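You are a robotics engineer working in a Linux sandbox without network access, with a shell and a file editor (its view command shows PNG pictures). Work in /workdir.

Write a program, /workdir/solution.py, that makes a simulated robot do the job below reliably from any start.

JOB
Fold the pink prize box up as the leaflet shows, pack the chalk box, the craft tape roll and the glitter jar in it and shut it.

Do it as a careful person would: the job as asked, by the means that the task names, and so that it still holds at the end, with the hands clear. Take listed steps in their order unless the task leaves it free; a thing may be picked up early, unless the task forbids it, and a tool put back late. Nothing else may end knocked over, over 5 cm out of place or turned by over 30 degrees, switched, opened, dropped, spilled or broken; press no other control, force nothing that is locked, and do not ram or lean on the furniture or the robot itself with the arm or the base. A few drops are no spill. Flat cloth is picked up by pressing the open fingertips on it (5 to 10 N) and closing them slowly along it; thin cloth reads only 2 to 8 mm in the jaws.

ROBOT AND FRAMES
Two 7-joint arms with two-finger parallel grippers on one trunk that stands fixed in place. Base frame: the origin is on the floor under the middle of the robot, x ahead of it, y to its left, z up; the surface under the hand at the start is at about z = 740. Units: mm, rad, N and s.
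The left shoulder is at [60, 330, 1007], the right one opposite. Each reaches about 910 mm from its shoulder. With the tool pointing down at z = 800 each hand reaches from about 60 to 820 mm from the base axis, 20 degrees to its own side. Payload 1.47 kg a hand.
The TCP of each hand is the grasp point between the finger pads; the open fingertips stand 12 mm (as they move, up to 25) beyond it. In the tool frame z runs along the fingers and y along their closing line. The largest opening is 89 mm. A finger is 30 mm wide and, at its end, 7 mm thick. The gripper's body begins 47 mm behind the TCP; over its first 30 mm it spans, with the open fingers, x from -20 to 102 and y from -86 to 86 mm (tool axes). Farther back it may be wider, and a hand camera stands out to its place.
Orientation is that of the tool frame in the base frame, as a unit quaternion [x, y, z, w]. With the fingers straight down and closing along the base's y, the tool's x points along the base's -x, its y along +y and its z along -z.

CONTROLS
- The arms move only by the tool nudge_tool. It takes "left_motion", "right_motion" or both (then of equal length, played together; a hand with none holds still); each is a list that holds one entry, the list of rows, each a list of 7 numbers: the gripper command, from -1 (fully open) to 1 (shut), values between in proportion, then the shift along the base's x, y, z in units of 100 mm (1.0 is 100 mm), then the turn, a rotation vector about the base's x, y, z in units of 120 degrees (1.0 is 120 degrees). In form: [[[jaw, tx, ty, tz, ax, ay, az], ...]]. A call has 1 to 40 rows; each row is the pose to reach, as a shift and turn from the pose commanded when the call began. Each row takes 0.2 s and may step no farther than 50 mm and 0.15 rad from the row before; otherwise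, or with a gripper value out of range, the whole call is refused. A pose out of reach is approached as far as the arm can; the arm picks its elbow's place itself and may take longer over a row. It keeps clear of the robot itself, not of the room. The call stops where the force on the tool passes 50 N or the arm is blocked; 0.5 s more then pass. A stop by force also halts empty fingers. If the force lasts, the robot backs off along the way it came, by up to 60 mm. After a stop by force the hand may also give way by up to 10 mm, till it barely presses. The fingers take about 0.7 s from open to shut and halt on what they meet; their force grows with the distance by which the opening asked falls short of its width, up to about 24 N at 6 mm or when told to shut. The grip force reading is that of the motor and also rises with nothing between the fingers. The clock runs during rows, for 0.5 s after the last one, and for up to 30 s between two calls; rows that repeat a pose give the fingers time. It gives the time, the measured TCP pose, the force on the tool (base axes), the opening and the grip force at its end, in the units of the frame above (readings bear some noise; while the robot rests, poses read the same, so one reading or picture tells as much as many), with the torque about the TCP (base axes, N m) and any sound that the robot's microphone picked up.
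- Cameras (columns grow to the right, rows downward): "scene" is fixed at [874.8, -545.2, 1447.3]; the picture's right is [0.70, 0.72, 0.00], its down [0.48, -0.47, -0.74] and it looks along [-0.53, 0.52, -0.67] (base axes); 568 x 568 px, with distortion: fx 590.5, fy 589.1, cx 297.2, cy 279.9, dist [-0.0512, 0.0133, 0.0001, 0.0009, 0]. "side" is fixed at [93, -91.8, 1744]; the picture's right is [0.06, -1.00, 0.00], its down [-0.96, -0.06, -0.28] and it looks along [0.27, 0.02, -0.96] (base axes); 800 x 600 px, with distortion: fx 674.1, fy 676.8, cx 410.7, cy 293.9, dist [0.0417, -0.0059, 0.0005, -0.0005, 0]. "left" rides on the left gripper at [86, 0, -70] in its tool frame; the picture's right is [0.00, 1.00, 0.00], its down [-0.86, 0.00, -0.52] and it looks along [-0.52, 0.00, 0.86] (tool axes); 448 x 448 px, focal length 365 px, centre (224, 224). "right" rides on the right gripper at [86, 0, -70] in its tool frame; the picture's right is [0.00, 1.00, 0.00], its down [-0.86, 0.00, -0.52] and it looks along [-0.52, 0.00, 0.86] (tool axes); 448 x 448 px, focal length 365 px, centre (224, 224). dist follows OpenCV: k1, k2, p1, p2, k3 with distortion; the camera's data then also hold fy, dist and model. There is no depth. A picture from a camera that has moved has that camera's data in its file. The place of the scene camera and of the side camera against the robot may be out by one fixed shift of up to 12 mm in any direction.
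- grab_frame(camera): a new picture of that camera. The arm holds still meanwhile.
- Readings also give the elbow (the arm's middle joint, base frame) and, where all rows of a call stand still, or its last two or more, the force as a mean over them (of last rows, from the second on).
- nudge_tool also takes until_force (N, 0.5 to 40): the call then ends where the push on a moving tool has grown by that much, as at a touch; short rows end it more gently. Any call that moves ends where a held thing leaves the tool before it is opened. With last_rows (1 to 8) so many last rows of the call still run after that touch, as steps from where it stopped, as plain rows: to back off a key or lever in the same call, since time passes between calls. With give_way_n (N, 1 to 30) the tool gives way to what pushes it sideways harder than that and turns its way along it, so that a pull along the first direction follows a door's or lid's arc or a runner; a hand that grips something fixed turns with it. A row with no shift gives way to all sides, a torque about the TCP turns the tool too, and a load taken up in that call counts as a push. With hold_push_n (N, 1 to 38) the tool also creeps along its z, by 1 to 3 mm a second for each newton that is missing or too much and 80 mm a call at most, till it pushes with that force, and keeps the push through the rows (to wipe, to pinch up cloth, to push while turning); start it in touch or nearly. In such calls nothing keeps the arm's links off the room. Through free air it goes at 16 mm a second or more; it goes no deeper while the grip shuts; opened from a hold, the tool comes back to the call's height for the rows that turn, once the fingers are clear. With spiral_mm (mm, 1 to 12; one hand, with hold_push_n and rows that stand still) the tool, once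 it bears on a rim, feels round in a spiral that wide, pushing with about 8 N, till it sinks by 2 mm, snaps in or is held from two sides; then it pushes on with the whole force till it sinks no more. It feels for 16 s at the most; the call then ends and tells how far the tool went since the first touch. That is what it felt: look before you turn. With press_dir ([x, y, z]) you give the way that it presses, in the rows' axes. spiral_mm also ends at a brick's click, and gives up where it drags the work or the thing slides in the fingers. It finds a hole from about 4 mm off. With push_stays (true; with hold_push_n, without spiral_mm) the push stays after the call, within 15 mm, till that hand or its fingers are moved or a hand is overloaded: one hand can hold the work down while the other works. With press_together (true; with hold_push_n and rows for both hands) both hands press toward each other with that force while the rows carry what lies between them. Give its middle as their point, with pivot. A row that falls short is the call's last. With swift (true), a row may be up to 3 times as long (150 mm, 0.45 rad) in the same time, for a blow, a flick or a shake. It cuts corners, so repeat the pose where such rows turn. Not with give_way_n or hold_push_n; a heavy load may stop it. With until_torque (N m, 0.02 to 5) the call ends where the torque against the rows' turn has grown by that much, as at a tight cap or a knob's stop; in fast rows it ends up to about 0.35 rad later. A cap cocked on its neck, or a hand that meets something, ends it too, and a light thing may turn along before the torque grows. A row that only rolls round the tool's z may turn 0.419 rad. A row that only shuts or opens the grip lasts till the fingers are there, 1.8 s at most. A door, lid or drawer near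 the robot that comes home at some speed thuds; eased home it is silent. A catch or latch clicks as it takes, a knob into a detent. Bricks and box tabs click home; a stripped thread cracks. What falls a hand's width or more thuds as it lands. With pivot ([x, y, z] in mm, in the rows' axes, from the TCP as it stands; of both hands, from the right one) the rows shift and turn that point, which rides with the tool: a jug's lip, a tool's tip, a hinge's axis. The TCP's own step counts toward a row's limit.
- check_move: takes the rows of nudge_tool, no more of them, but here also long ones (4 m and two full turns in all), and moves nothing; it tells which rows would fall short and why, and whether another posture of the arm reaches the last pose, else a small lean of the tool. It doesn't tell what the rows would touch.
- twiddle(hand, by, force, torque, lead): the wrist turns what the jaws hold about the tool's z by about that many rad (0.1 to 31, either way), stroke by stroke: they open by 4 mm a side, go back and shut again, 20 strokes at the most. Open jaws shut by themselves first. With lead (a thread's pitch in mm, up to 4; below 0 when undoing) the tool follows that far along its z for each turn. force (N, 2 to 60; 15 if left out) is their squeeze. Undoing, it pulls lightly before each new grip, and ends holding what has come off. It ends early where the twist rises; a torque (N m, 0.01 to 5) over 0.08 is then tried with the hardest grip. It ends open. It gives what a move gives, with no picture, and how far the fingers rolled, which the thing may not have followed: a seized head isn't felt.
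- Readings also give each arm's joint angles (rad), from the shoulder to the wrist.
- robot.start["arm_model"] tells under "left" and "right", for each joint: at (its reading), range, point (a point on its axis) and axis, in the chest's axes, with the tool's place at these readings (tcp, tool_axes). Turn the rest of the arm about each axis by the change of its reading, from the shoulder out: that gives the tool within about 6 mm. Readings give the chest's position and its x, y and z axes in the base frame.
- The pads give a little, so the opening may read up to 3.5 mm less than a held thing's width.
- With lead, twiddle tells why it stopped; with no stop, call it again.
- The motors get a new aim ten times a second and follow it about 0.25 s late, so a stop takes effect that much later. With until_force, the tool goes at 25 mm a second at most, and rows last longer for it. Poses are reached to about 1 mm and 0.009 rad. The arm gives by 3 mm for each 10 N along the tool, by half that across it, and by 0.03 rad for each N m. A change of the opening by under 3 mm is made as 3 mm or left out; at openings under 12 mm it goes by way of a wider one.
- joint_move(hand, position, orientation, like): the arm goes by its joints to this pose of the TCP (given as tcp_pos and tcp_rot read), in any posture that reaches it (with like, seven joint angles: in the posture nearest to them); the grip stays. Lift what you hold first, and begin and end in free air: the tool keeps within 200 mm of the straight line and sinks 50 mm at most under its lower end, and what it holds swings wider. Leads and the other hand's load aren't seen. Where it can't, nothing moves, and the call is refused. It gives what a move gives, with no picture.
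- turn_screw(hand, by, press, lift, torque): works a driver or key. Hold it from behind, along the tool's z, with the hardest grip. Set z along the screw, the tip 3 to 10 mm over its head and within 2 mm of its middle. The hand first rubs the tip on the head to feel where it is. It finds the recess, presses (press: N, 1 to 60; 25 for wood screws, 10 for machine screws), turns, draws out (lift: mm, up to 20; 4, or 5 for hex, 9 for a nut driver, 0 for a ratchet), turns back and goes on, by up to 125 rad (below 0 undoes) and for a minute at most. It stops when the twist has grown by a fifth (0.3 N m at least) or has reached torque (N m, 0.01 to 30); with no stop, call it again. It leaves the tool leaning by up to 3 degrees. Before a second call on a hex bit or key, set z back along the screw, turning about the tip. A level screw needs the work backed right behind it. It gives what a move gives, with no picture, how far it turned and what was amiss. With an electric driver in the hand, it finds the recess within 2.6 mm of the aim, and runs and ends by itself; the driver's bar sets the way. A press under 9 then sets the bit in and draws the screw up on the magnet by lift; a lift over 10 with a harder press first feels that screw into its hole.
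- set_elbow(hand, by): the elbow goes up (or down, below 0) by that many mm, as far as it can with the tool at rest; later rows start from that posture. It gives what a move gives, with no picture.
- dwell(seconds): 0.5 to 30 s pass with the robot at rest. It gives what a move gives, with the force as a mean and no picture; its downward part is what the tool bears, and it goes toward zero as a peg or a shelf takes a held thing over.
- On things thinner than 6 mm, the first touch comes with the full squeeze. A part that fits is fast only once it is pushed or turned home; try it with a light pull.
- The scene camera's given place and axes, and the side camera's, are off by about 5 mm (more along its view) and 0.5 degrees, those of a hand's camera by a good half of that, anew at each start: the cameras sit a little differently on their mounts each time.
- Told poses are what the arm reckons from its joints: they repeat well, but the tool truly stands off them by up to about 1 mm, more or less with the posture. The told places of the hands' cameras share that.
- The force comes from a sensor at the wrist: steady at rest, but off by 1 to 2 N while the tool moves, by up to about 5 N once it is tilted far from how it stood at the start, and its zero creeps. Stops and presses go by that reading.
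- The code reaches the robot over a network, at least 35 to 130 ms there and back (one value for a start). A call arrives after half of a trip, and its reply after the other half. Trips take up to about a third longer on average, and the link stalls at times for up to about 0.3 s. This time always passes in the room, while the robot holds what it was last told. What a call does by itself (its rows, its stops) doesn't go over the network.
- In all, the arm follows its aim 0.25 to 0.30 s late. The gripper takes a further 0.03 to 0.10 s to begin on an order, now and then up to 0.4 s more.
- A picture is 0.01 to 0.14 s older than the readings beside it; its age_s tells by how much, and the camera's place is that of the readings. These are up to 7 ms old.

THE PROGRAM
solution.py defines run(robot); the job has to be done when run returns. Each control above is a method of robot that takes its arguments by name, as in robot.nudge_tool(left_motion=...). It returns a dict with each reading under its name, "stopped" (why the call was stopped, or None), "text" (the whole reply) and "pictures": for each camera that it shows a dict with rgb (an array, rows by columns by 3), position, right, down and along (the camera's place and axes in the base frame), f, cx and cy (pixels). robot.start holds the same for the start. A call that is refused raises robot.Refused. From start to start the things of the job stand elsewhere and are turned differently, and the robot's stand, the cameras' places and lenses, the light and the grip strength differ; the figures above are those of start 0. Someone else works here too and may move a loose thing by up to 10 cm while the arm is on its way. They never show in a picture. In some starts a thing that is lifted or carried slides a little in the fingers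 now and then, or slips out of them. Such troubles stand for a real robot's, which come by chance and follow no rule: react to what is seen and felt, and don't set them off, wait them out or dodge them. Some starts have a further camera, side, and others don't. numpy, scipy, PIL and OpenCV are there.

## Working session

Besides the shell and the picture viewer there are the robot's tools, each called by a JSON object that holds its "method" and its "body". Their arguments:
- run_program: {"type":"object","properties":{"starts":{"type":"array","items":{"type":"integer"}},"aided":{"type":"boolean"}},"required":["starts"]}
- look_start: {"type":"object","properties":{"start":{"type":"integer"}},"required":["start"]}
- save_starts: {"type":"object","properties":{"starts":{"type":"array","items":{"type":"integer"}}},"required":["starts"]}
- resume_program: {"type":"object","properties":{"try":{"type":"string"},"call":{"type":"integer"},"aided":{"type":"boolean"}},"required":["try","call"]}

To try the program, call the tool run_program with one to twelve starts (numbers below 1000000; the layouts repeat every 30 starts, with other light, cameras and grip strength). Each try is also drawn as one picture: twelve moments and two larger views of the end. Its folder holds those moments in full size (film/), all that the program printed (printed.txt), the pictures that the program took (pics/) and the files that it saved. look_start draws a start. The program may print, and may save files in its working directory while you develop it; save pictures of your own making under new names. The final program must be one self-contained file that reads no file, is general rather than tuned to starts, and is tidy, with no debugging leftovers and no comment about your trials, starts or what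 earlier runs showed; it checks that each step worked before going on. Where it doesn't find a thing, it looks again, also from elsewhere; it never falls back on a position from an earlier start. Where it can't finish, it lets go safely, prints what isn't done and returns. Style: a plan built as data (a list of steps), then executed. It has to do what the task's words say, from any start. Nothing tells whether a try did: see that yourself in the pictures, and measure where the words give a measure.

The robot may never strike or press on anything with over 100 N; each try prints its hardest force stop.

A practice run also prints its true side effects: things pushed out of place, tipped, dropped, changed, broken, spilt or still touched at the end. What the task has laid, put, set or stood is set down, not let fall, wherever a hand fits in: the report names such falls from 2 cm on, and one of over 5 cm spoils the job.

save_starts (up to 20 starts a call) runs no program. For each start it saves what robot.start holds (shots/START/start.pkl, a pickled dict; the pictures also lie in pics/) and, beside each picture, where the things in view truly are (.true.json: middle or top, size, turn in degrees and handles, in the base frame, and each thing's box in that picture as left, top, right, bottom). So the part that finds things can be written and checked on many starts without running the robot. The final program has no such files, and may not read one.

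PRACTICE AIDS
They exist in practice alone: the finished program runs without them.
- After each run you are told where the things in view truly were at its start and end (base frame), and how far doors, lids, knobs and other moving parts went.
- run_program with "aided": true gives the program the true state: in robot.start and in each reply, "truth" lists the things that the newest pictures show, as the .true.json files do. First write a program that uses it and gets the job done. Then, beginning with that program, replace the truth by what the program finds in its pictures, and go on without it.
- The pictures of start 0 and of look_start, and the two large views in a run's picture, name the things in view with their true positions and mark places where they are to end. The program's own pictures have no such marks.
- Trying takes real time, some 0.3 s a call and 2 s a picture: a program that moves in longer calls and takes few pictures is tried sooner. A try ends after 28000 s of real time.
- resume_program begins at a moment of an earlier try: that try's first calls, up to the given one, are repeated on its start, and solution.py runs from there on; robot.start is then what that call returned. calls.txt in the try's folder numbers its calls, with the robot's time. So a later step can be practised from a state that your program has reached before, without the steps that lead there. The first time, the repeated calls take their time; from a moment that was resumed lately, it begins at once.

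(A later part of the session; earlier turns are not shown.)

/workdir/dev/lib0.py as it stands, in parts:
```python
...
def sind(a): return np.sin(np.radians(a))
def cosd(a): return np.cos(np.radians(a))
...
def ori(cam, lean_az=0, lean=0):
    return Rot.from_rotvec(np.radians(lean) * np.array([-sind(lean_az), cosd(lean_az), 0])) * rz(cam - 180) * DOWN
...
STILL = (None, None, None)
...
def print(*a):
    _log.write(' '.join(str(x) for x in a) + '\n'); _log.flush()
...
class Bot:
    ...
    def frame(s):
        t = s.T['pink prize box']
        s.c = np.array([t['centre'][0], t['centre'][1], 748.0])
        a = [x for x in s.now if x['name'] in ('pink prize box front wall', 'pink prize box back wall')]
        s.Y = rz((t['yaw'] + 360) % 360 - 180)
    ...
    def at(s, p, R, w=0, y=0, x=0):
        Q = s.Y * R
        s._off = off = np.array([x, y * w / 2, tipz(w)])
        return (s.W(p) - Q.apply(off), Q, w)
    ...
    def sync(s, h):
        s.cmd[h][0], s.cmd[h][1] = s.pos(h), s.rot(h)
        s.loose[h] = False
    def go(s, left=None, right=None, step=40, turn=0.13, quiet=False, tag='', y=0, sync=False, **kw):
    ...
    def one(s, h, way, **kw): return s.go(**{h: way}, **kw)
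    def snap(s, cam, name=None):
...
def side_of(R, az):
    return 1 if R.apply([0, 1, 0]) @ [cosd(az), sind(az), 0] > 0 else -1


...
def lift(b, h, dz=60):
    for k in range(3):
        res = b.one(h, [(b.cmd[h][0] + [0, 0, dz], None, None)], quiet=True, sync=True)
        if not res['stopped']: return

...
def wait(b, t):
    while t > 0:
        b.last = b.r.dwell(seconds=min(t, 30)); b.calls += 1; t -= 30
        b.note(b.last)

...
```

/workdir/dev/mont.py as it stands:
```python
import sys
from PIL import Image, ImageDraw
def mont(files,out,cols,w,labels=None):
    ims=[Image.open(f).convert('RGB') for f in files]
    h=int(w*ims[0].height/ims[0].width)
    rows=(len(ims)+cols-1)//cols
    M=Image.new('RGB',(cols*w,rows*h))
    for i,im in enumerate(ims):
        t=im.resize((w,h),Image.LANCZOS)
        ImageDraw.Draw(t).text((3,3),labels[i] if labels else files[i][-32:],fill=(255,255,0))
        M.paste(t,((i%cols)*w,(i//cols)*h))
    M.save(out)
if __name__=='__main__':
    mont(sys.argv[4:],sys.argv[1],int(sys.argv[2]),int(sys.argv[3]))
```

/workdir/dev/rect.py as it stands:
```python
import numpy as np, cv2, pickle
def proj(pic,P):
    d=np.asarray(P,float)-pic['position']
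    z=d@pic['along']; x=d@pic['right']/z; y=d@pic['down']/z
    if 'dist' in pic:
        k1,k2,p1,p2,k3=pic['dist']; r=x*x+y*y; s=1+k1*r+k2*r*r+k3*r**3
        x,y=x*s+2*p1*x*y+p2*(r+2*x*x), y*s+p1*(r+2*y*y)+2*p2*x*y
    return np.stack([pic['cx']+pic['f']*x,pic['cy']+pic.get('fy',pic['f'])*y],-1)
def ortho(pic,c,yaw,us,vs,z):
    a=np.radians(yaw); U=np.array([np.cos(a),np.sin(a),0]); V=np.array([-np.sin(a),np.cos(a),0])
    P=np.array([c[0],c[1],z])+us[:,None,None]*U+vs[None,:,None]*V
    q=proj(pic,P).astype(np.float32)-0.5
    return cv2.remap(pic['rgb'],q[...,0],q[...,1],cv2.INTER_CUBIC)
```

{"method": "resume_program", "body": {"try": "runs/026_start0", "call": 252, "aided": true}}

```text
start 0: the program ran to its end; ended at 569 s after 12 calls; force stops 0; side effects: prize lid is still touched; picture: runs/027_start0/film.png
truly, at the start (base frame, mm): pink prize box middle [402.0, -148.0, 749.0], turned 179.0 degrees; chalk box middle [289.0, 131.0, 758.0], turned 120.0 degrees; pink prize box inside top [402.0, -150.0, 751.0], turned 179.0 degrees; craft tape roll middle [384.0, 150.0, 758.0], turned -35.0 degrees; glitter jar middle [291.0, 49.0, 760.0], turned 150.0 degrees; pink prize box back wall middle [400.0, -244.0, 749.0], turned to -0.0 degrees (shut 90.0, open 0.0); pink prize box left back ear middle [510.0, -245.0, 749.0], turned to 0.0 degrees (shut 90.0, open 0.0); project board middle [401.0, -160.0, 744.0], turned -91.0 degrees; pink prize box left side middle [512.0, -150.0, 749.0], turned to 0.0 degrees (shut 90.0, open 0.0); pink prize box lid middle [398.0, -334.0, 749.0], turned to 0.0 degrees (shut 90.0, open 0.0); pink prize box left lid wing middle [499.0, -339.0, 749.0], turned to 0.0 degrees (shut 90.0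, open 0.0); pink prize box right back ear middle [290.0, -241.0, 749.0], turned to 0.0 degrees (shut 90.0, open 0.0); pink prize box right side middle [291.0, -146.0, 749.0], turned to 0.0 degrees (shut 90.0, open 0.0); pink prize box right lid wing middle [298.0, -336.0, 749.0], turned to 0.0 degrees (shut 90.0, open 0.0); pink prize box front wall middle [403.0, -52.0, 749.0], turned to -0.0 degrees (shut 90.0, open 0.0); pink prize box lid flap middle [397.0, -420.0, 749.0], turned to 0.0 degrees (shut 90.0, open 0.0)
truly, at the end (base frame, mm): pink prize box middle [420.0, -69.0, 749.0], turned 179.0 degrees; chalk box middle [293.0, 129.0, 758.0], turned 119.0 degrees; craft tape roll middle [387.0, 148.0, 758.0], turned -35.0 degrees; glitter jar middle [294.0, 47.0, 760.0], turned 150.0 degrees; pink prize box lid flap middle [421.0, -13.0, 808.0], turned to 101.1 degrees (shut 90.0, open 0.0); pink prize box lid middle [420.0, -78.0, 813.0], turned to 80.7 degrees (shut 90.0, open 0.0); pink prize box wall top middle [421.0, 0.0, 797.0], turned to 92.1 degrees (shut 90.0, open 0.0); pink prize box inner wall middle [421.0, -4.0, 774.0], turned to 87.0 degrees (shut 90.0, open 0.0); pink prize box front wall middle [421.0, 3.0, 774.0], turned to 89.4 degrees (shut 90.0, open 0.0); pink prize box left front ear middle [478.0, -1.0, 774.0], turned to 89.6 degrees (shut 90.0, open 0.0); pink prize box right lid wing middle [338.0, -71.0, 796.0], turned to 90.3 degrees (shut 90.0, open 0.0); pink prize box left lid wing middle [500.0, -72.0, 796.0], turned to 96.1 degrees (shut 90.0, open 0.0); pink prize box right side middle [334.0, -68.0, 774.0], turned to 90.1 degrees (shut 90.0, open 0.0); pink prize box left side middle [507.0, -69.0, 774.0], turned to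 90.0 degrees (shut 90.0, open 0.0); pink prize box back wall middle [419.0, -142.0, 774.0], turned to 86.1 degrees (shut 90.0, open 0.0); pink prize box right back ear middle [360.0, -136.0, 773.0], turned to 89.4 degrees (shut 90.0, open 0.0)
truly, parts that move: pink prize box back wall turns from 90 (shut) to 0 (open) degrees: -0 at the start, -0 to 90.9 on the way, 86.1 at the end; pink prize box left back ear turns from 90 (shut) to 0 (open) degrees: 0 at the start, 0 to 97.3 on the way, 89.3 at the end; pink prize box left side turns from 90 (shut) to 0 (open) degrees: 0 at the start, 0 to 90 on the way, 90 at the end; pink prize box lid turns from 90 (shut) to 0 (open) degrees: 0 at the start, -0.4 to 95.5 on the way, 80.7 at the end; pink prize box left lid wing turns from 90 (shut) to 0 (open) degrees: 0 at the start, 0 to 96.2 on the way, 96.1 at the end; pink prize box right back ear turns from 90 (shut) to 0 (open) degrees: 0 at the start, 0 to 99.2 on the way, 89.4 at the end; pink prize box right side turns from 90 (shut) to 0 (open) degrees: 0 at the start, 0 to 90.1 on the way, 90.1 at the end; pink prize box right lid wing turns from 90 (shut) to 0 (open) degrees: 0 at the start, 0 to 90.9 on the way, 90.3 at the end
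```

```bash
cd /workdir; R=$(ls -d runs/*|tail -1); cat $R/log.txt; python3 - <<'E'
import sys; sys.path.insert(0,'dev')
from rect import *
import pickle
ims=[]
for k in range(3):
    d=pickle.load(open(f'runs/003_start0/v_top{k}_right.pkl','rb')); pic=d['pic'] if 'pic' in d else d
    print(pic['position'],pic['along'])
    us=np.arange(150,-150,-0.4); vs=np.arange(200,-310,-0.4)
    im=ortho(pic,(402,-148),-1,us,vs,751)
    ims.append(im)
im=np.concatenate(ims[:3],0)
cv2.imwrite('dev/m1.png',im[:,:,::-1]); print(im.shape)
E
python3 dev/mont.py dev/m2.png 3 448 runs/003_start0/v_leaf*_right.png
```

```text
#1 snap 01 scene B=91 F=89 SL=90 SR=90 T=92 bL=90 bR=90 flap=103 lid=88 wL=96 wR=91 ~box=417,-71,749,y179,t0
#2 front r (-0.7,53.0,56.1) e1.3 F(-0.3,0.5,-0.1) w0 | 
#3 press r (-0.7,52.7,43.6) e12.4 F(-4.5,-4.9,14.8) w0 | bL=92 bR=92 flap=104 lid=93
#4 press r (-0.5,53.2,43.2) e0.7 F(-9.2,-10.1,37.0) w0 | bL=97 bR=99 flap=105 ~box=418,-71,749,y179,t0
#5 snap 02 scene B=91 F=89 I=87 SL=90 SR=90 T=92 bL=97 bR=99 flap=105 lid=93 wL=96 wR=91 ~box=418,-71,749,y179,t0
#7 snap 03 scene B=91 F=89 I=87 SL=90 SR=90 T=92 bL=97 bR=99 flap=105 lid=93 wL=96 wR=90 ~box=420,-68,749,y179,t0
#8 ease r (2.2,53.0,45.0) e11.3 F(1.1,1.9,6.7) w0 | B=88 bL=90 bR=91 flap=101 lid=96
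#9 ease r (-0.2,51.4,47.4) e14.6 F(-0.1,0.2,-0.4) w0 | bL=89 bR=89 lid=95
#10 snap 04 scene B=88 F=89 I=87 SL=90 SR=90 T=92 bL=89 bR=89 flap=101 lid=95 wL=96 wR=90 ~box=420,-68,749,y179,t0
#11 ease r (0.7,51.8,79.7) e0.9 F(-0.7,0.2,-0.8) w0 | B=86 lid=81 ~box=420,-69,749,y179,t0
#12 snap 05 scene B=86 F=89 I=87 SL=90 SR=90 T=92 bL=89 bR=89 flap=101 lid=81 wL=96 wR=90 ~box=420,-69,749,y179,t0
[ 353.6 -229.5 1196.8] [ 0.2213  0.     -0.9752]
[353.9 -89.3 996.8] [ 2.209e-01 -6.000e-04 -9.753e-01]
[ 353.4 -360.4  996.7] [ 0.2217  0.0025 -0.9752]
(2250, 1275, 3)
```

View /workdir/dev/m1.png

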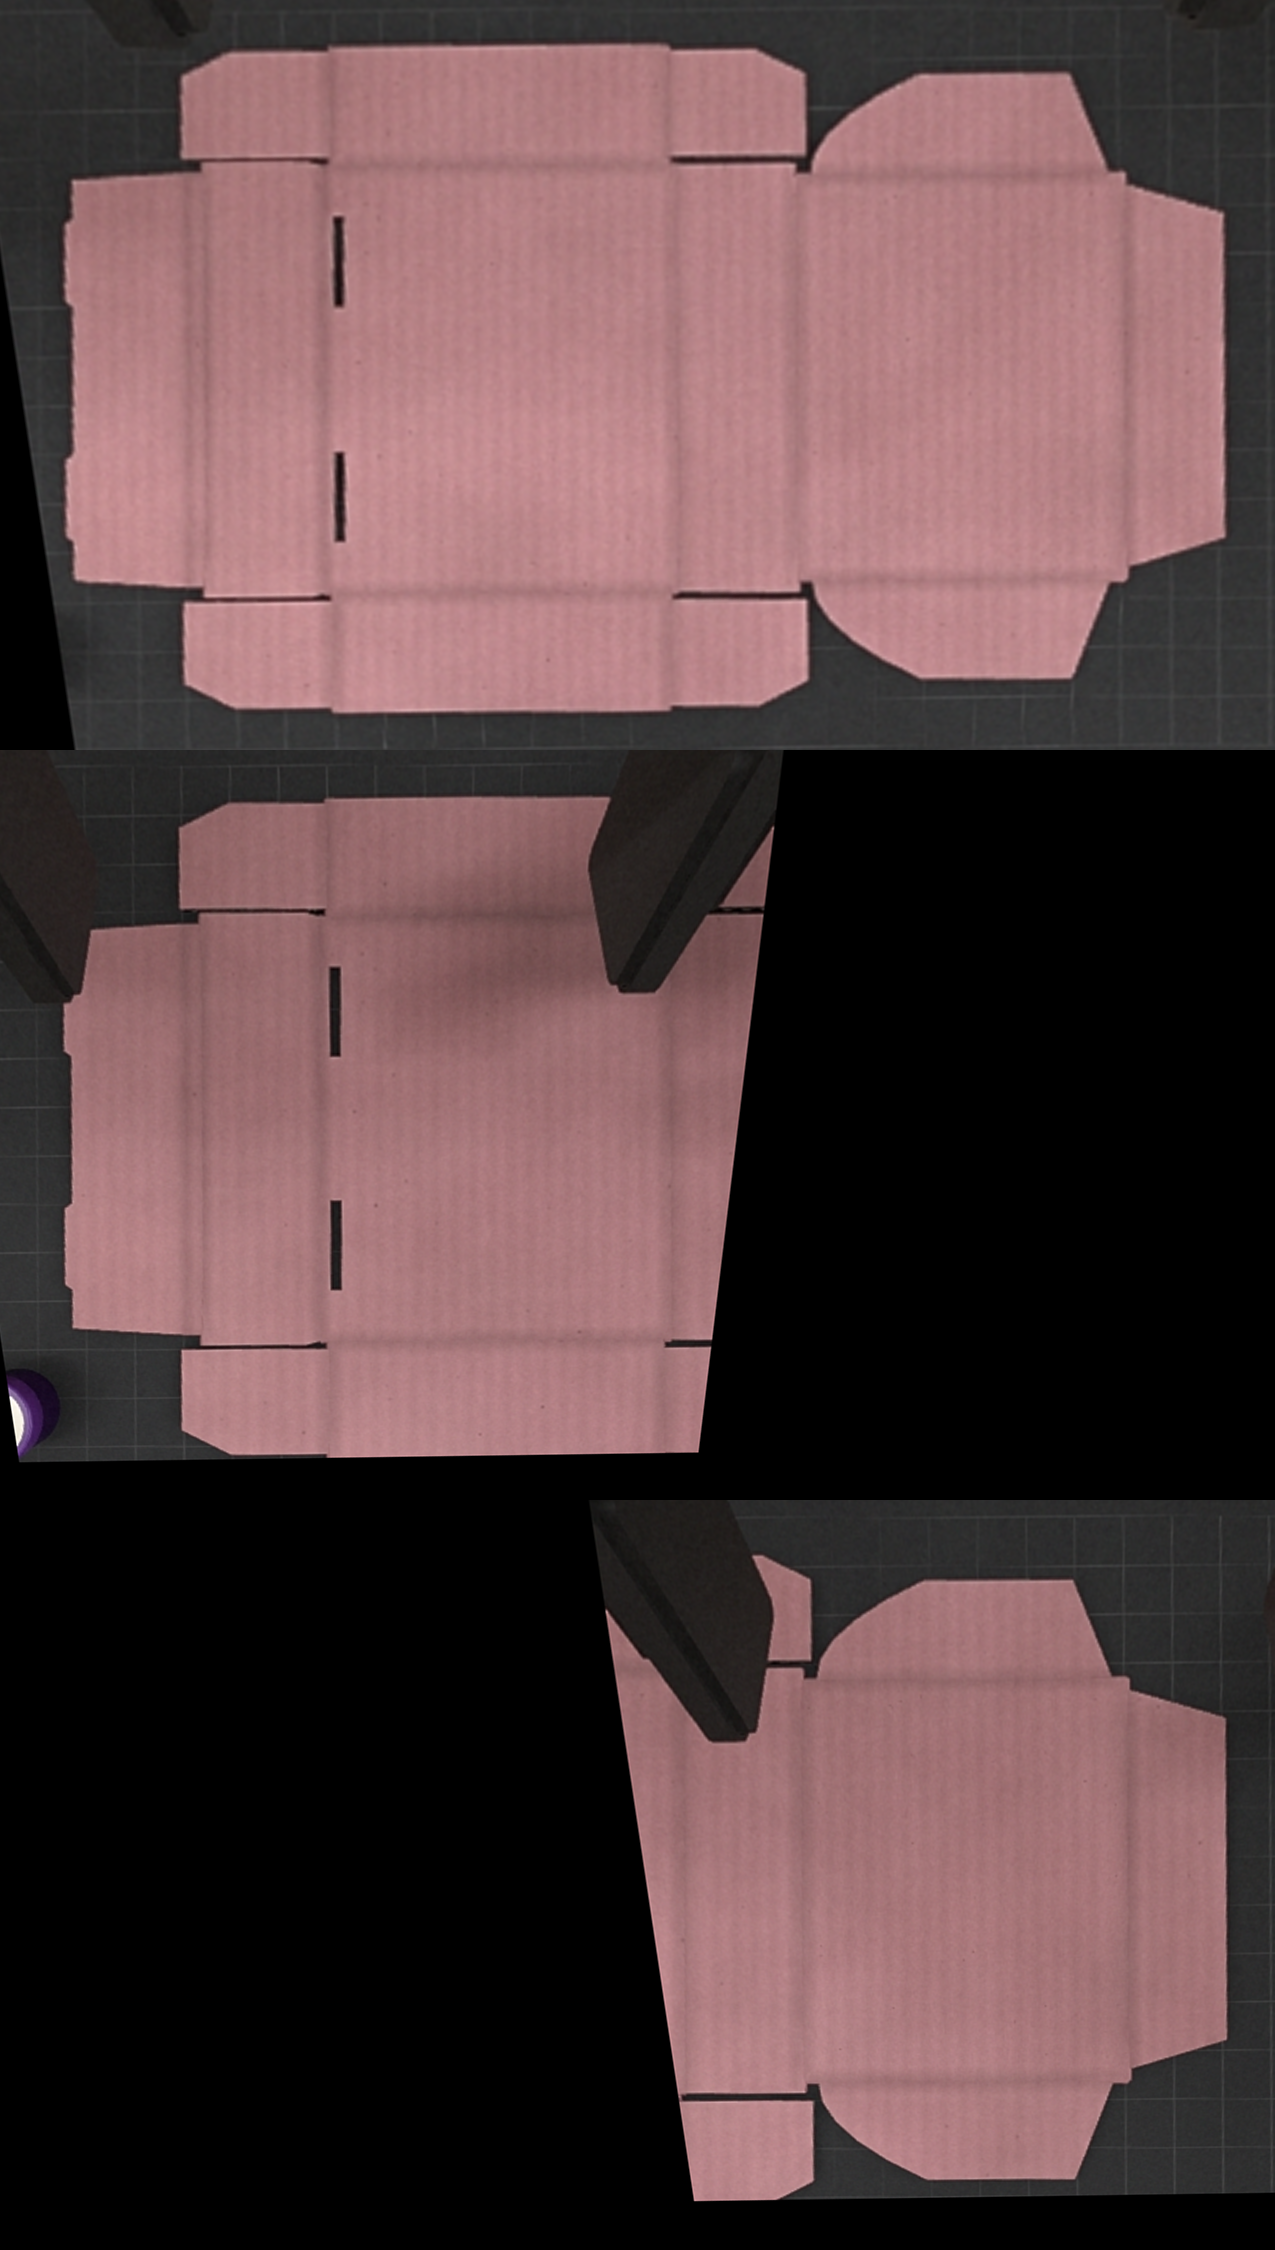

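View /workdir/dev/m2.png

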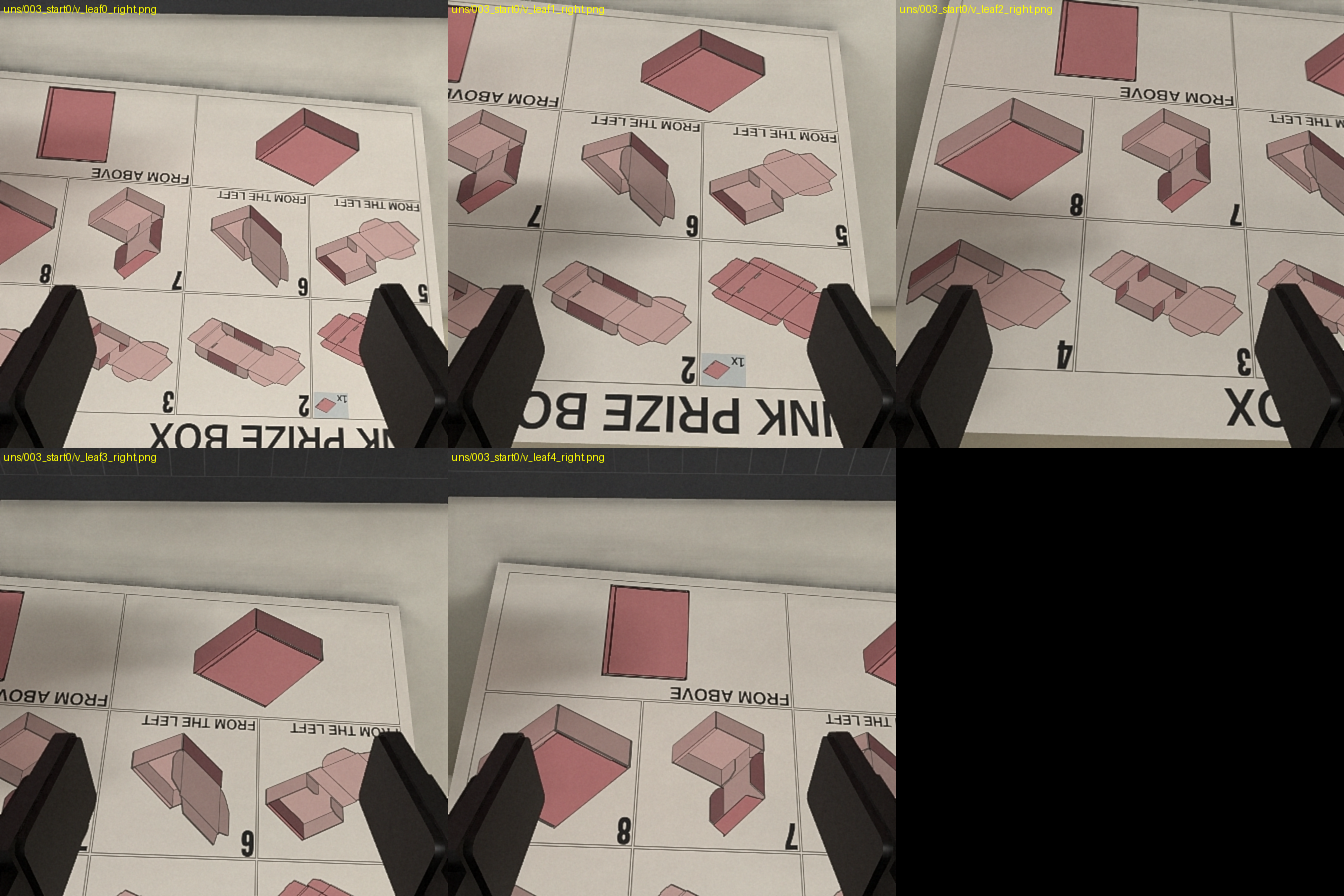

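```bash
cd /workdir
cat > dev/e18.py <<'E'

def main(b):
    b.snap('scene'); b.frame()
    b.cmd['left'][2] = 0; b.cmd['right'][2] = 30
    t = b.T['pink prize box lid']['centre']
    b.c[:2] = np.array(t[:2]) - b.Y.apply([0, -186.5, 0])[:2]
    hinge = np.array([0, -253.]); o = np.array([0, -1.]); r = 38
    def P(s, z, lean, w=24):
        R = ori(0, -90, lean)
        return b.at((*(hinge + s * o), z), R, w, side_of(R, -90))
    def A(a, q=r - 9, lean=30): return P(q * cosd(a) + 1.5 * sind(a), 1.5 + q * sind(a) - 1.5 * cosd(a), lean)
    y = side_of(ori(0), -90)
    b.one('right', [A(90, r - 11, 14), A(105), A(112)], step=5, tag='112', y=y)
    wait(b, 10)
    b.one('right', [A(a) for a in (100, 80, 60, 50)], step=8, tag='back', y=y)
    b.one('right', [P(50, 75, 30), b.at((0, -340, 150), ori(0, -90, 30), 0)], tag='up', y=y, sync=True)
    lift(b, 'left', 30)
    b.one('left', [b.at((0, -150, 170), ori(90, 90, 20), 0), b.at((0, 5, 170), ori(90), 0)], tag='over')
    b.snap('scene')
    def Q(a): return b.at((0, -72 + 153 * cosd(a + 19.3), 4 + 153 * sind(a + 19.3)), ori(90), 0)
    b.one('left', [Q(a) for a in (42, 35, 28, 21, 14, 7, 0)], step=10, tag='rock')
    wait(b, 2)
    b.one('left', [b.at((0, 90, 100), ori(90, 90, 25), 40)], tag='up')
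    b.snap('scene'); b.frame()
    L = ori(90, 90, 25)
    def H(z): return b.at((0, 74, z), L, 40)
    Rr = ori(0, -90, 50)
    def K(a, r=166): return b.at((0, -72 - r * cosd(a) - 5 * sind(a), 1.5 + r * sind(a) - 5 * cosd(a)), Rr, 0)
    b.go(left=[H(60)], right=[K(25, 280)], quiet=True)
    b.one('left', [H(40)], step=3, until_force=5, tag='rim')
    b.one('left', [STILL] * 5, hold_push_n=12, press_dir=[0, 0, -1], push_stays=True, tag='hold')
    b.snap('scene')
    b.one('right', [K(25)] + [K(a) for a in range(35, 91, 10)], step=20, tag='B')
    def C(a, r=105, lean=50): return b.at((0, -72 + r * sind(a) - 6 * cosd(a), 49.5 + r * cosd(a) + 6 * sind(a)), ori(0, -90, lean), 0)
    b.one('right', [C(a) for a in (0, 10, 20, 30, 45)], step=12, tag=45)
    for a in (55, 62, 68, 74, 78, 82):
        b.one('right', [C(a)], step=6, tag=a, until_force=15)
        if a in (62, 74): b.snap('scene')
    b.snap('scene')
    b.one('left', [(b.cmd['left'][0] + [0, 2, 12], None, None)], step=4, tag='off', sync=True)
    b.one('left', [b.at((0, 150, 130), L, 40)], tag='off')
    for a in (86, 90, 93):
        b.one('right', [C(a, lean=40)], step=6, tag=a, until_force=15)
    b.one('right', [STILL] * 6, hold_push_n=8, press_dir=[0, 0, -1], tag='press')
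    wait(b, 10)
    b.snap('scene')
    lift(b, 'right', 80)
    b.one('right', [b.at((0, -200, 150), ori(0), 0)], tag='away')
    b.snap('scene')
    wait(b, 30)
    b.snap('scene')
E
cat dev/lib0.py dev/e18.py > solution.py
```

```text
(no output)
```

{"method": "resume_program", "body": {"try": "runs/025_start0", "call": 219, "aided": true}}

```text
start 0: the program ran to its end; ended at 567 s after 41 calls; force stops 0; side effects: none; picture: runs/028_start0/film.png
truly, at the start (base frame, mm): pink prize box middle [402.0, -148.0, 749.0], turned 179.0 degrees; chalk box middle [289.0, 131.0, 758.0], turned 120.0 degrees; pink prize box inside top [402.0, -150.0, 751.0], turned 179.0 degrees; craft tape roll middle [384.0, 150.0, 758.0], turned -35.0 degrees; glitter jar middle [291.0, 49.0, 760.0], turned 150.0 degrees; pink prize box back wall middle [400.0, -244.0, 749.0], turned to -0.0 degrees (shut 90.0, open 0.0); pink prize box left back ear middle [510.0, -245.0, 749.0], turned to 0.0 degrees (shut 90.0, open 0.0); project board middle [401.0, -160.0, 744.0], turned -91.0 degrees; pink prize box left side middle [512.0, -150.0, 749.0], turned to 0.0 degrees (shut 90.0, open 0.0); pink prize box lid middle [398.0, -334.0, 749.0], turned to 0.0 degrees (shut 90.0, open 0.0); pink prize box left lid wing middle [499.0, -339.0, 749.0], turned to 0.0 degrees (shut 90.0, open 0.0); pink prize box right back ear middle [290.0, -241.0, 749.0], turned to 0.0 degrees (shut 90.0, open 0.0); pink prize box right side middle [291.0, -146.0, 749.0], turned to 0.0 degrees (shut 90.0, open 0.0); pink prize box right lid wing middle [298.0, -336.0, 749.0], turned to 0.0 degrees (shut 90.0, open 0.0); pink prize box front wall middle [403.0, -52.0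, 749.0], turned to -0.0 degrees (shut 90.0, open 0.0); pink prize box lid flap middle [397.0, -420.0, 749.0], turned to 0.0 degrees (shut 90.0, open 0.0)
truly, at the end (base frame, mm): pink prize box middle [417.0, -129.0, 749.0], turned 179.0 degrees; chalk box middle [292.0, 129.0, 758.0], turned 120.0 degrees; craft tape roll middle [386.0, 147.0, 758.0], turned -35.0 degrees; glitter jar middle [294.0, 47.0, 760.0], turned 150.0 degrees; pink prize box lid flap middle [416.0, -193.0, 935.0], turned to -4.3 degrees (shut 90.0, open 0.0); pink prize box lid middle [415.0, -214.0, 851.0], turned to 53.4 degrees (shut 90.0, open 0.0); pink prize box wall top middle [418.0, -61.0, 797.0], turned to 91.9 degrees (shut 90.0, open 0.0); pink prize box front wall middle [418.0, -58.0, 774.0], turned to 89.4 degrees (shut 90.0, open 0.0); pink prize box left lid wing middle [496.0, -197.0, 850.0], turned to 95.3 degrees (shut 90.0, open 0.0); pink prize box right lid wing middle [333.0, -194.0, 850.0], turned to 89.9 degrees (shut 90.0, open 0.0); pink prize box inner wall middle [418.0, -65.0, 774.0], turned to 87.3 degrees (shut 90.0, open 0.0); pink prize box back wall middle [415.0, -216.0, 768.0], turned to 51.4 degrees (shut 90.0, open 0.0); pink prize box left back ear middle [475.0, -199.0, 773.0], turned to 88.4 degrees (shut 90.0, open 0.0); pink prize box right back ear middle [356.0, -197.0, 773.0], turned to 89.5 degrees (shut 90.0, open 0.0); pink prize box right side middle [330.0, -128.0, 774.0], turned to 90.1 degrees (shut 90.0, open 0.0); pink prize box left side middle [503.0, -131.0, 774.0], turned to 90.0 degrees (shut 90.0, open 0.0)
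truly, parts that move: pink prize box back wall turns from 90 (shut) to 0 (open) degrees: -0 at the start, -0 to 90.5 on the way, 51.4 at the end; pink prize box left back ear turns from 90 (shut) to 0 (open) degrees: 0 at the start, 0 to 90.1 on the way, 88.4 at the end; pink prize box left side turns from 90 (shut) to 0 (open) degrees: 0 at the start, 0 to 90 on the way, 90 at the end; pink prize box lid turns from 90 (shut) to 0 (open) degrees: 0 at the start, 0 to 88.7 on the way, 53.4 at the end; pink prize box left lid wing turns from 90 (shut) to 0 (open) degrees: 0 at the start, 0 to 161.1 on the way, 95.3 at the end; pink prize box right back ear turns from 90 (shut) to 0 (open) degrees: 0 at the start, 0 to 90.2 on the way, 89.5 at the end; pink prize box right side turns from 90 (shut) to 0 (open) degrees: 0 at the start, 0 to 90.2 on the way, 90.1 at the end; pink prize box right lid wing turns from 90 (shut) to 0 (open) degrees: 0 at the start, 0 to 90.9 on the way, 89.9 at the end
```

```bash
cd /workdir; R=$(ls -d runs/*|tail -1); cat $R/log.txt; python3 - <<'E'
import cv2,numpy as np
ims=[cv2.resize(cv2.imread(f'runs/028_start0/v_0{k}_scene.png')[170:430,160:420],None,fx=2,fy=2,interpolation=cv2.INTER_CUBIC) for k in (2,4,5,6,7,8)]
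cv2.imwrite('dev/m1.png',np.vstack([np.hstack(ims[:3]),np.hstack(ims[3:])]))
E
```

```text
#1 snap 01 scene B=39 SL=90 SR=90 T=92 bL=90 bR=90 flap=73 wL=96 wR=91 ~box=417,-135,795,y179,t39
#2 112 r (0.1,-243.5,28.7) e0.2 F(-0.5,-3.4,-0.7) w24 | flap=108
#4 back r (-0.9,-270.4,21.6) e2.7 F(-0.2,-0.4,-1.4) w24 | flap=64
#5 up r (0.5,-339.9,150.9) e1.0 F(-0.2,0.1,-1.3) w0 | 
#7 over l (0.6,5.5,170.5) e1.1 F(-0.1,-0.3,0.0) w0 | F=89 I=87
#8 snap 02 scene B=39 F=89 I=87 SL=90 SR=90 T=92 bL=90 bR=90 flap=64 wL=96 ~box=417,-135,795,y179,t39
#9 rock l (0.4,72.9,54.3) e0.8 F(-0.2,-0.3,-0.3) w0 | B=41 ~box=417,-118,749,y179,t0
#11 up l (0.8,90.3,100.9) e1.2 F(-0.0,0.1,0.1) w40 | 
#12 snap 03 scene B=41 F=89 I=87 SL=90 SR=90 T=92 bL=90 bR=90 flap=64 ~box=417,-118,749,y179,t0
#13  l (0.3,73.5,59.7) e0.7 F(-0.1,0.2,0.1) w40 |  the right forearm leant on something, up to 22 N stopped in row 3 (right hand): the arm was blocked; the commanded pose is now the measured one
#13  r (-0.1,-329.0,119.9) e5.6 F(-0.8,0.5,-1.3) w0 |  the right forearm leant on something, up to 22 N stopped in row 3 (right hand): the arm was blocked; the commanded pose is now the measured one
#14 rim l (0.5,74.3,48.8) e8.8 F(-0.1,0.9,0.8) w40 |  the right forearm leant on something, up to 8 N
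#15 hold l (1.1,72.7,48.2) e1.6 F(-2.7,3.1,11.9) w41 | F=91 the right forearm leant on something, up to 7 N
#16 snap 04 scene B=41 F=91 I=87 SL=90 SR=90 T=92 bL=90 bR=90 flap=64 ~box=417,-118,749,y179,t0
#17 B r (0.2,-91.5,166.0) e0.4 F(-0.7,-0.5,-1.1) w0 | B=81 lid=5 ~box=418,-118,749,y179,t0 the right forearm leant on something, up to 6 N
#18 45 r (-0.4,-2.1,127.5) e0.6 F(-0.8,-1.3,-0.6) w0 | B=91 lid=42 ~box=418,-118,750,y179,t0
#19 55 r (0.6,10.6,114.3) e0.7 F(0.1,-0.4,-0.5) w0 | lid=52 ~box=418,-118,749,y179,t0
#20 62 r (0.3,17.8,104.2) e0.4 F(-1.0,-0.8,-0.1) w0 | lid=59
#21 snap 05 scene B=91 F=91 I=87 SL=90 SR=90 T=92 bL=90 bR=90 flap=64 lid=59 wL=96 wR=91 ~box=418,-118,749,y179,t0
#22 68 r (0.9,19.9,98.0) e4.9 F(-3.5,-8.5,8.7) w0 | B=89 F=89 flap=53 lid=64
#23 74 r (1.1,21.7,88.3) e7.0 F(-5.0,-14.7,12.1) w0 | B=85 bL=89 flap=32 lid=74
#24 snap 06 scene B=85 F=89 I=87 SL=90 SR=90 T=92 bL=89 flap=32 lid=74 wL=96 wR=91 ~box=418,-118,749,y179,t0
#25 78 r (0.7,28.8,77.2) e0.9 F(-0.2,-1.1,0.2) w0 | B=88 F=90 bL=90 flap=-12 lid=81 wL=95 wR=90 ~box=416,-130,749,y179,t0
#26 82 r (0.5,31.8,70.5) e0.8 F(0.3,-0.5,1.3) w0 | B=89 F=91 flap=-26 lid=82
#27 snap 07 scene B=89 F=91 I=87 SL=90 SR=90 T=92 bL=90 flap=-26 lid=82 wL=95 wR=90 ~box=416,-130,749,y179,t0
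#28 off l (-0.6,75.2,45.6) e14.7 F(-0.0,0.3,-1.4) w40 | F=89 flap=-28 stopped in row 4 (left hand): the held thing left the tool; the comman
#29 off l (1.1,75.0,59.7) e0.7 F(-0.3,0.8,-1.0) w40 | flap=-38
#30 off l (-0.8,149.9,131.0) e1.2 F(-0.4,-0.2,0.2) w40 | B=90 flap=-6
#31 86 r (0.5,32.5,64.1) e1.3 F(-0.8,0.1,-0.3) w0 | B=91 lid=84
#32 90 r (-0.1,33.4,55.8) e0.5 F(-0.7,-0.0,-0.3) w0 | lid=88
#33 93 r (0.0,33.4,54.1) e4.1 F(-3.1,-1.7,9.1) w0 | flap=-11 lid=89
#34 press r (0.1,33.4,54.1) e4.1 F(-3.0,-1.9,9.0) w0 | flap=-12
#36 snap 08 scene B=91 F=89 SL=90 SR=90 T=92 bL=90 bR=90 flap=-12 lid=89 wL=95 wR=90 ~box=417,-129,749,y179,t0
#38 away r (1.0,-199.9,150.4) e1.1 F(-0.2,0.7,-0.6) w0 | B=51 bL=88 flap=-4 lid=53
#39 snap 09 scene B=51 F=89 I=87 SL=90 SR=90 T=92 bL=88 bR=90 flap=-4 lid=53 wL=95 wR=90 ~box=417,-129,749,y179,t0
#41 snap 10 scene B=51 F=89 I=87 SL=90 SR=90 T=92 bL=88 bR=90 flap=-4 lid=53 wL=95 wR=90 ~box=417,-129,749,y179,t0
```

View /workdir/dev/m1.png

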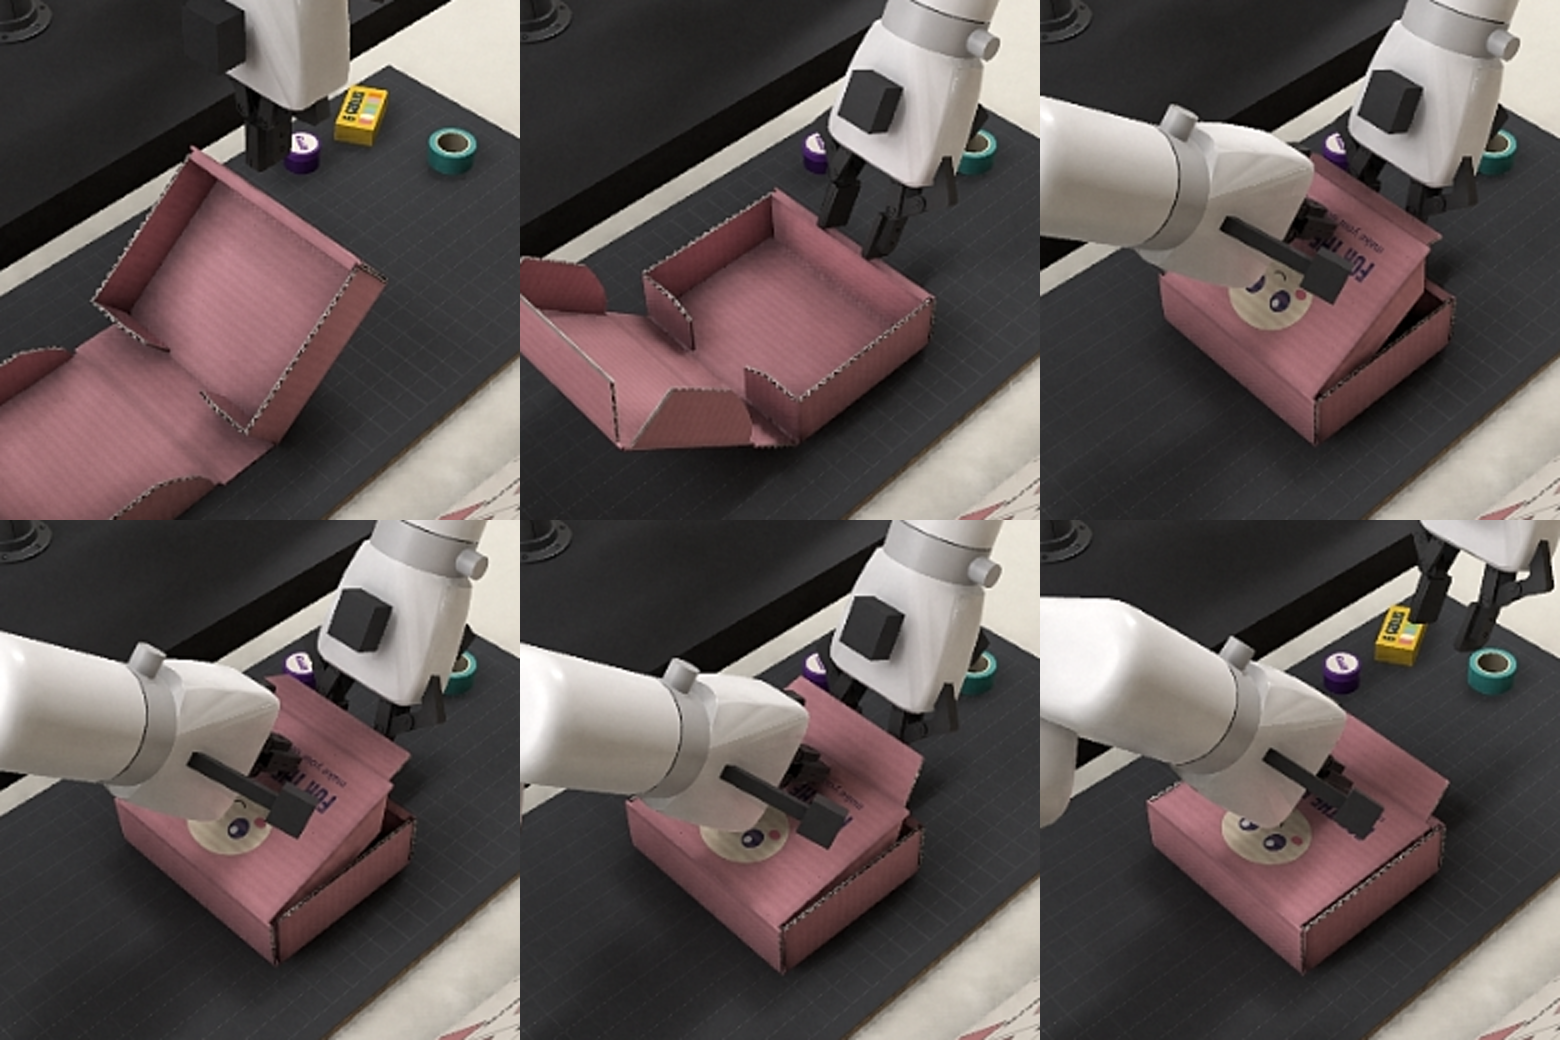

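```bash
cd /workdir
python3 - <<'E'
import pickle,numpy as np
np.set_printoptions(precision=3,suppress=True)
s=pickle.load(open('shots/0/start.pkl','rb'))
print(s.keys())
import json
print(s['arm_model'])
for f in ('028_start0/v_03','028_start0/v_04','028_start0/v_05','026_start0/v_02','024_start0/v_02','024_start0/v_03'):
    r=pickle.load(open(f'runs/{f}_scene.pkl','rb'))['res']
    print(f,r['right_tcp_pos'],r['right_elbow'],r['right_joint angles'],r['left_elbow'])
E
ls runs/028_start0/film
```

```text
dict_keys(['stopped', 'text', 't', 'left_tcp_pos', 'left_tcp_rot', 'left_contact_force', 'left_moment', 'left_gripper_width', 'left_grip_force', 'left_joint angles', 'left_elbow', 'right_tcp_pos', 'right_tcp_rot', 'right_contact_force', 'right_moment', 'right_gripper_width', 'right_grip_force', 'right_joint angles', 'right_elbow', 'chest position', 'chest axes', 'pictures', 'arm_model'])
{'left': {'at': [0.67405, -0.29618, -0.26232, 2.20051, -0.07994, 1.22906, -2.69095], 'range': [[-3.05433, 3.05433], [-2.02458, 2.05949], [-3.05433, 3.05433], [-0.05236, 3.15905], [-3.05433, 3.05433], [-1.65806, 3.10669], [-3.05433, 3.05433]], 'point': [[60.0, 330.0, 0.0], [60.0, 330.0, 0.0], [-6.8, 383.4, 280.2], [39.6, 363.7, 295.0], [356.2, 217.8, 252.9], [356.2, 217.8, 252.9], [424.6, 184.8, 155.9]], 'axis': [[0.0, 0.0, -1.0], [0.6242, 0.7813, 0.0], [0.228, -0.1822, -0.9565], [0.4091, 0.9094, -0.0757], [-0.8484, 0.4096, 0.3355], [0.4346, 0.9006, -0.0004], [0.0006, 0.0002, 1.0]], 'slides': [False, False, False, False, False, False, False], 'tcp': [424.5, 184.7, 6.1], 'tool_axes': [[-1.0, -0.001, 0.0006], [-0.001, 1.0, -0.0002], [-0.0006, -0.0002, -1.0]]}, 'right': {'at': [1.59977, -0.7196, -1.05418, 2.16979, -0.61854, 1.41581, -2.35637], 'range': [[-3.05433, 3.05433], [-2.02458, 2.05949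], [-3.05433, 3.05433], [-0.05236, 3.15905], [-3.05433, 3.05433], [-1.65806, 3.10669], [-3.05433, 3.05433]], 'point': [[60.0, -330.0, 0.0], [60.0, -330.0, 0.0], [65.6, -523.0, 220.4], [110.7, -502.2, 237.4], [388.5, -287.7, 246.7], [388.5, -287.7, 246.7], [442.2, -233.9, 149.6]], 'axis': [[0.0, 0.0, 1.0], [-0.9996, -0.0291, 0.0], [0.0192, -0.6588, 0.7521], [-0.5127, 0.6393, 0.5731], [0.6981, 0.699, -0.1552], [-0.7075, 0.7067, 0.0003], [-0.0007, -0.0003, -1.0]], 'slides': [False, False, False, False, False, False, False], 'tcp': [442.0, -234.0, -0.2], 'tool_axes': [[-1.0, -0.0007, 0.0007], [-0.0007, 1.0, -0.0003], [-0.0007, -0.0003, -1.0]]}}
028_start0/v_03 [412.9, -471.6, 920.0] [-14.9, -585.9, 1138.1] [1.089, -1.138, -1.4, 2.201, -0.59, 1.377, 0.093] [124.9, 279.0, 1293.0]
028_start0/v_04 [410.9, -465.0, 885.0] [-14.9, -608.0, 1084.0] [1.124, -1.307, -1.564, 2.149, -0.517, 1.384, -0.012] [157.2, 251.1, 1276.8]
028_start0/v_05 [417.3, -119.3, 868.3] [146.0, -588.1, 1128.1] [1.702, -1.131, -1.662, 2.634, -0.62, 0.442, 0.543] [157.2, 251.1, 1276.8]
026_start0/v_02 [412.0, -409.5, 870.7] [-15.1, -610.9, 1070.0] [1.127, -1.349, -1.595, 2.283, -0.532, 1.258, 0.049] [154.1, 269.9, 1283.0]
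024_start0/v_02 [412.7, -152.3, 972.8] [15.1, -303.0, 1300.0] [-0.246, -0.339, 0.304, 2.498, 1.0, 1.168, -0.457] [181.9, 222.9, 1256.8]
024_start0/v_03 [408.2, -431.9, 913.3] [115.9, -372.1, 1296.1] [-0.593, 0.063, -0.07, 2.225, 0.613, 1.431, -0.92] [151.0, 248.7, 1278.9]
00_406s.png
01_429s.png
02_468s.png
03_487s.png
04_495s.png
05_500s.png
06_512s.png
07_514s.png
08_533s.png
09_536s.png
10_567s.png
11_567s.png
```

View /workdir/runs/028_start0/film.png

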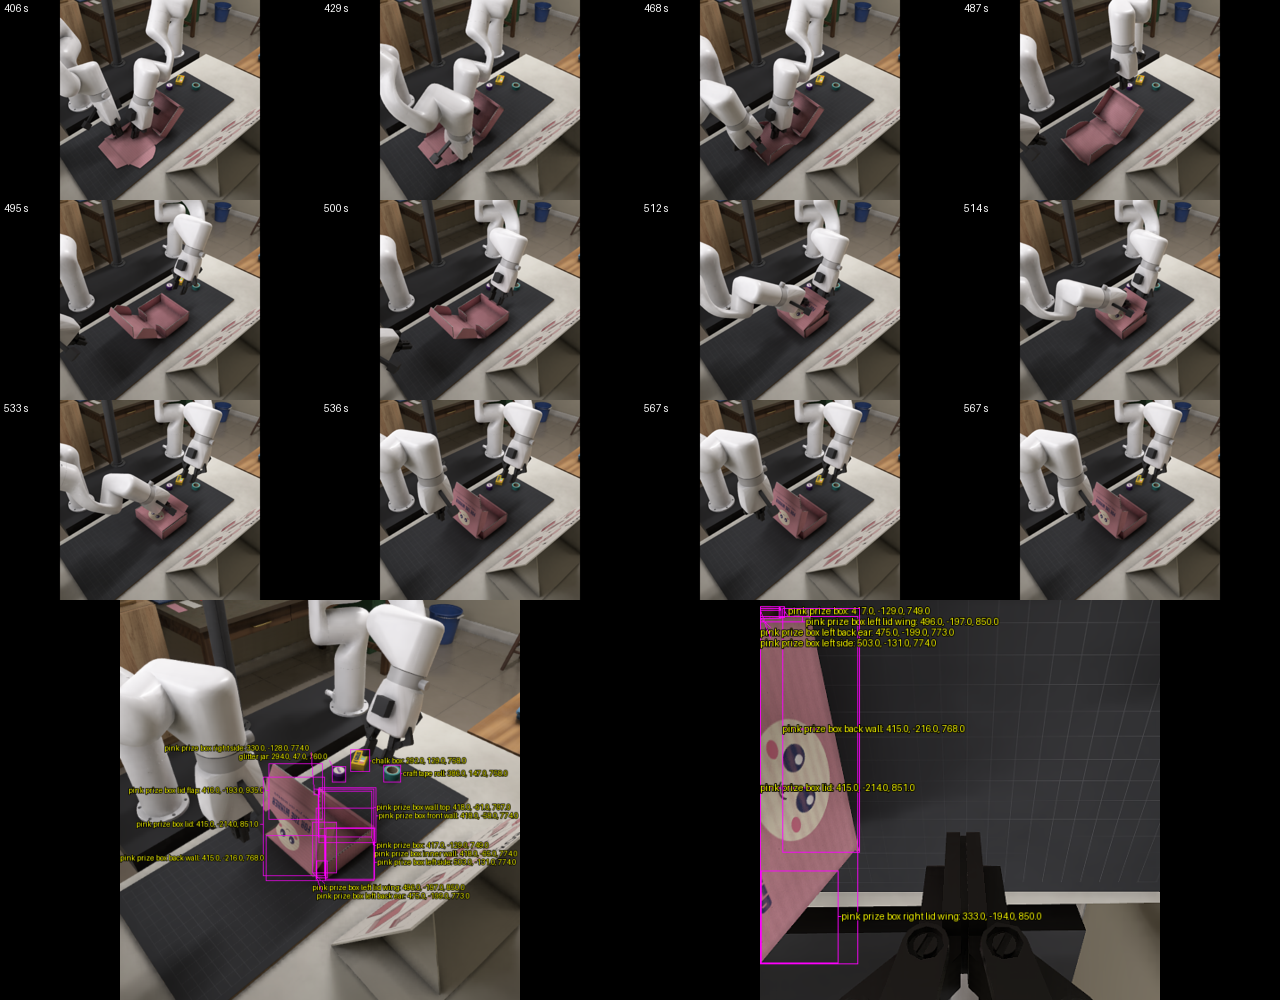

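```bash
cd /workdir; cat > dev/e19.py <<'E'

def main(b):
    b.snap('scene'); b.frame()
    b.cmd['left'][2] = 40; b.cmd['right'][2] = 0
    b.last = b.r.set_elbow(hand='right', by=250); b.calls += 1
    print(b.last['right_elbow'], b.last['right_joint angles'], b.last['text'][:200]); b.sync('right')
    L = ori(90, 90, 25)
    def H(z): return b.at((0, 76, z), L, 40)
    Rr = ori(0, -90, 45)
    def K(a, r=166): return b.at((0, -72 - r * cosd(a) - 5 * sind(a), 1.5 + r * sind(a) - 5 * cosd(a)), Rr, 0)
    b.go(left=[H(60)], right=[K(25, 260)], quiet=True)
    print(b.last['right_elbow'])
    b.one('left', [H(40)], step=3, until_force=5, tag='rim')
    b.one('left', [STILL] * 5, hold_push_n=14, press_dir=[0, 0, -1], push_stays=True, tag='hold')
    b.one('right', [K(25)] + [K(a) for a in range(35, 91, 10)], step=20, tag='B')
    def C(a, r=45, lean=40):
        # lower edge of the closed tip on the lid's face
        return b.at((0, -72 + r * sind(a) - 1.5 * cosd(a) + 5 * cosd(lean) * (1 if a + lean > 90 else -1), 49.5 + r * cosd(a) + 1.5 * sind(a) + 5 * sind(lean) * (1 if a + lean > 90 else -1)), ori(0, -90, lean), 0)
    def C(a, r=45, lean=40): return b.at((0, -72 + r * sind(a) - 4 * cosd(a), 49.5 + r * cosd(a) + 4 * sind(a)), ori(0, -90, lean), 0)
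    b.one('right', [C(0, 112, 45), C(10, 110, 45), C(20, 105, 45), C(30, 95), C(40, 80), C(48, 60), C(52, 45)], step=10, tag=52)
    b.one('left', [(b.cmd['left'][0] + [0, 0, 14], None, None)], step=4, tag='off', sync=True)
    b.one('left', [b.at((0, 150, 90), L, 40), b.at((0, 130, 130), ori(0, 90, 45), 50)], tag='off')
    b.one('right', [C(57), C(63)], step=5, tag=63)
    b.snap('scene')
    Lf = ori(0, 90, 45); y = side_of(Lf, 90)
    def T(l, a, q):
        d = l + a
        p = np.array([-72 + 133 * sind(l) + q * sind(d) - 1.5 * cosd(d), 49.5 + 133 * cosd(l) + q * cosd(d) + 1.5 * sind(d)])
        return b.at((0, *p), Lf, 50, y)
    b.one('left', [T(63, 30, 26), T(63, 55, 26)], step=15, tag='near', y=y)
    b.one('left', [T(63, a, 26) for a in (65, 75, 85)], step=5, tag=85, y=y)
    b.one('left', [T(63, a, 26) for a in (95, 104)], step=5, tag=104, y=y)
    b.snap('scene')
    ls = (66, 69, 72, 75, 78)
    b.go(left=[T(l, 103, 26 - (l - 63) * 0.5) for l in ls], right=[C(l) for l in ls], tag='down', y=y)
    b.snap('scene')
    b.one('left', [(b.cmd['left'][0] + b.Y.apply([0, 10, 6]), None, None), (b.cmd['left'][0] + b.Y.apply([0, 60, 60]), None, None)], step=8, tag='off', y=y)
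    b.snap('scene')
    for a in (84, 88, 91):
        b.one('right', [C(a)], step=3, tag=a)
    b.one('right', [STILL] * 6, hold_push_n=10, press_dir=[0, 0, -1], tag='press')
    wait(b, 10)
    b.snap('scene')
    lift(b, 'right', 80)
    b.one('right', [b.at((0, -200, 150), ori(0), 0)], tag='away')
    b.snap('scene')
    wait(b, 30)
    b.snap('scene')
E
cat dev/lib0.py dev/e19.py > solution.py
```

```text
(no output)
```

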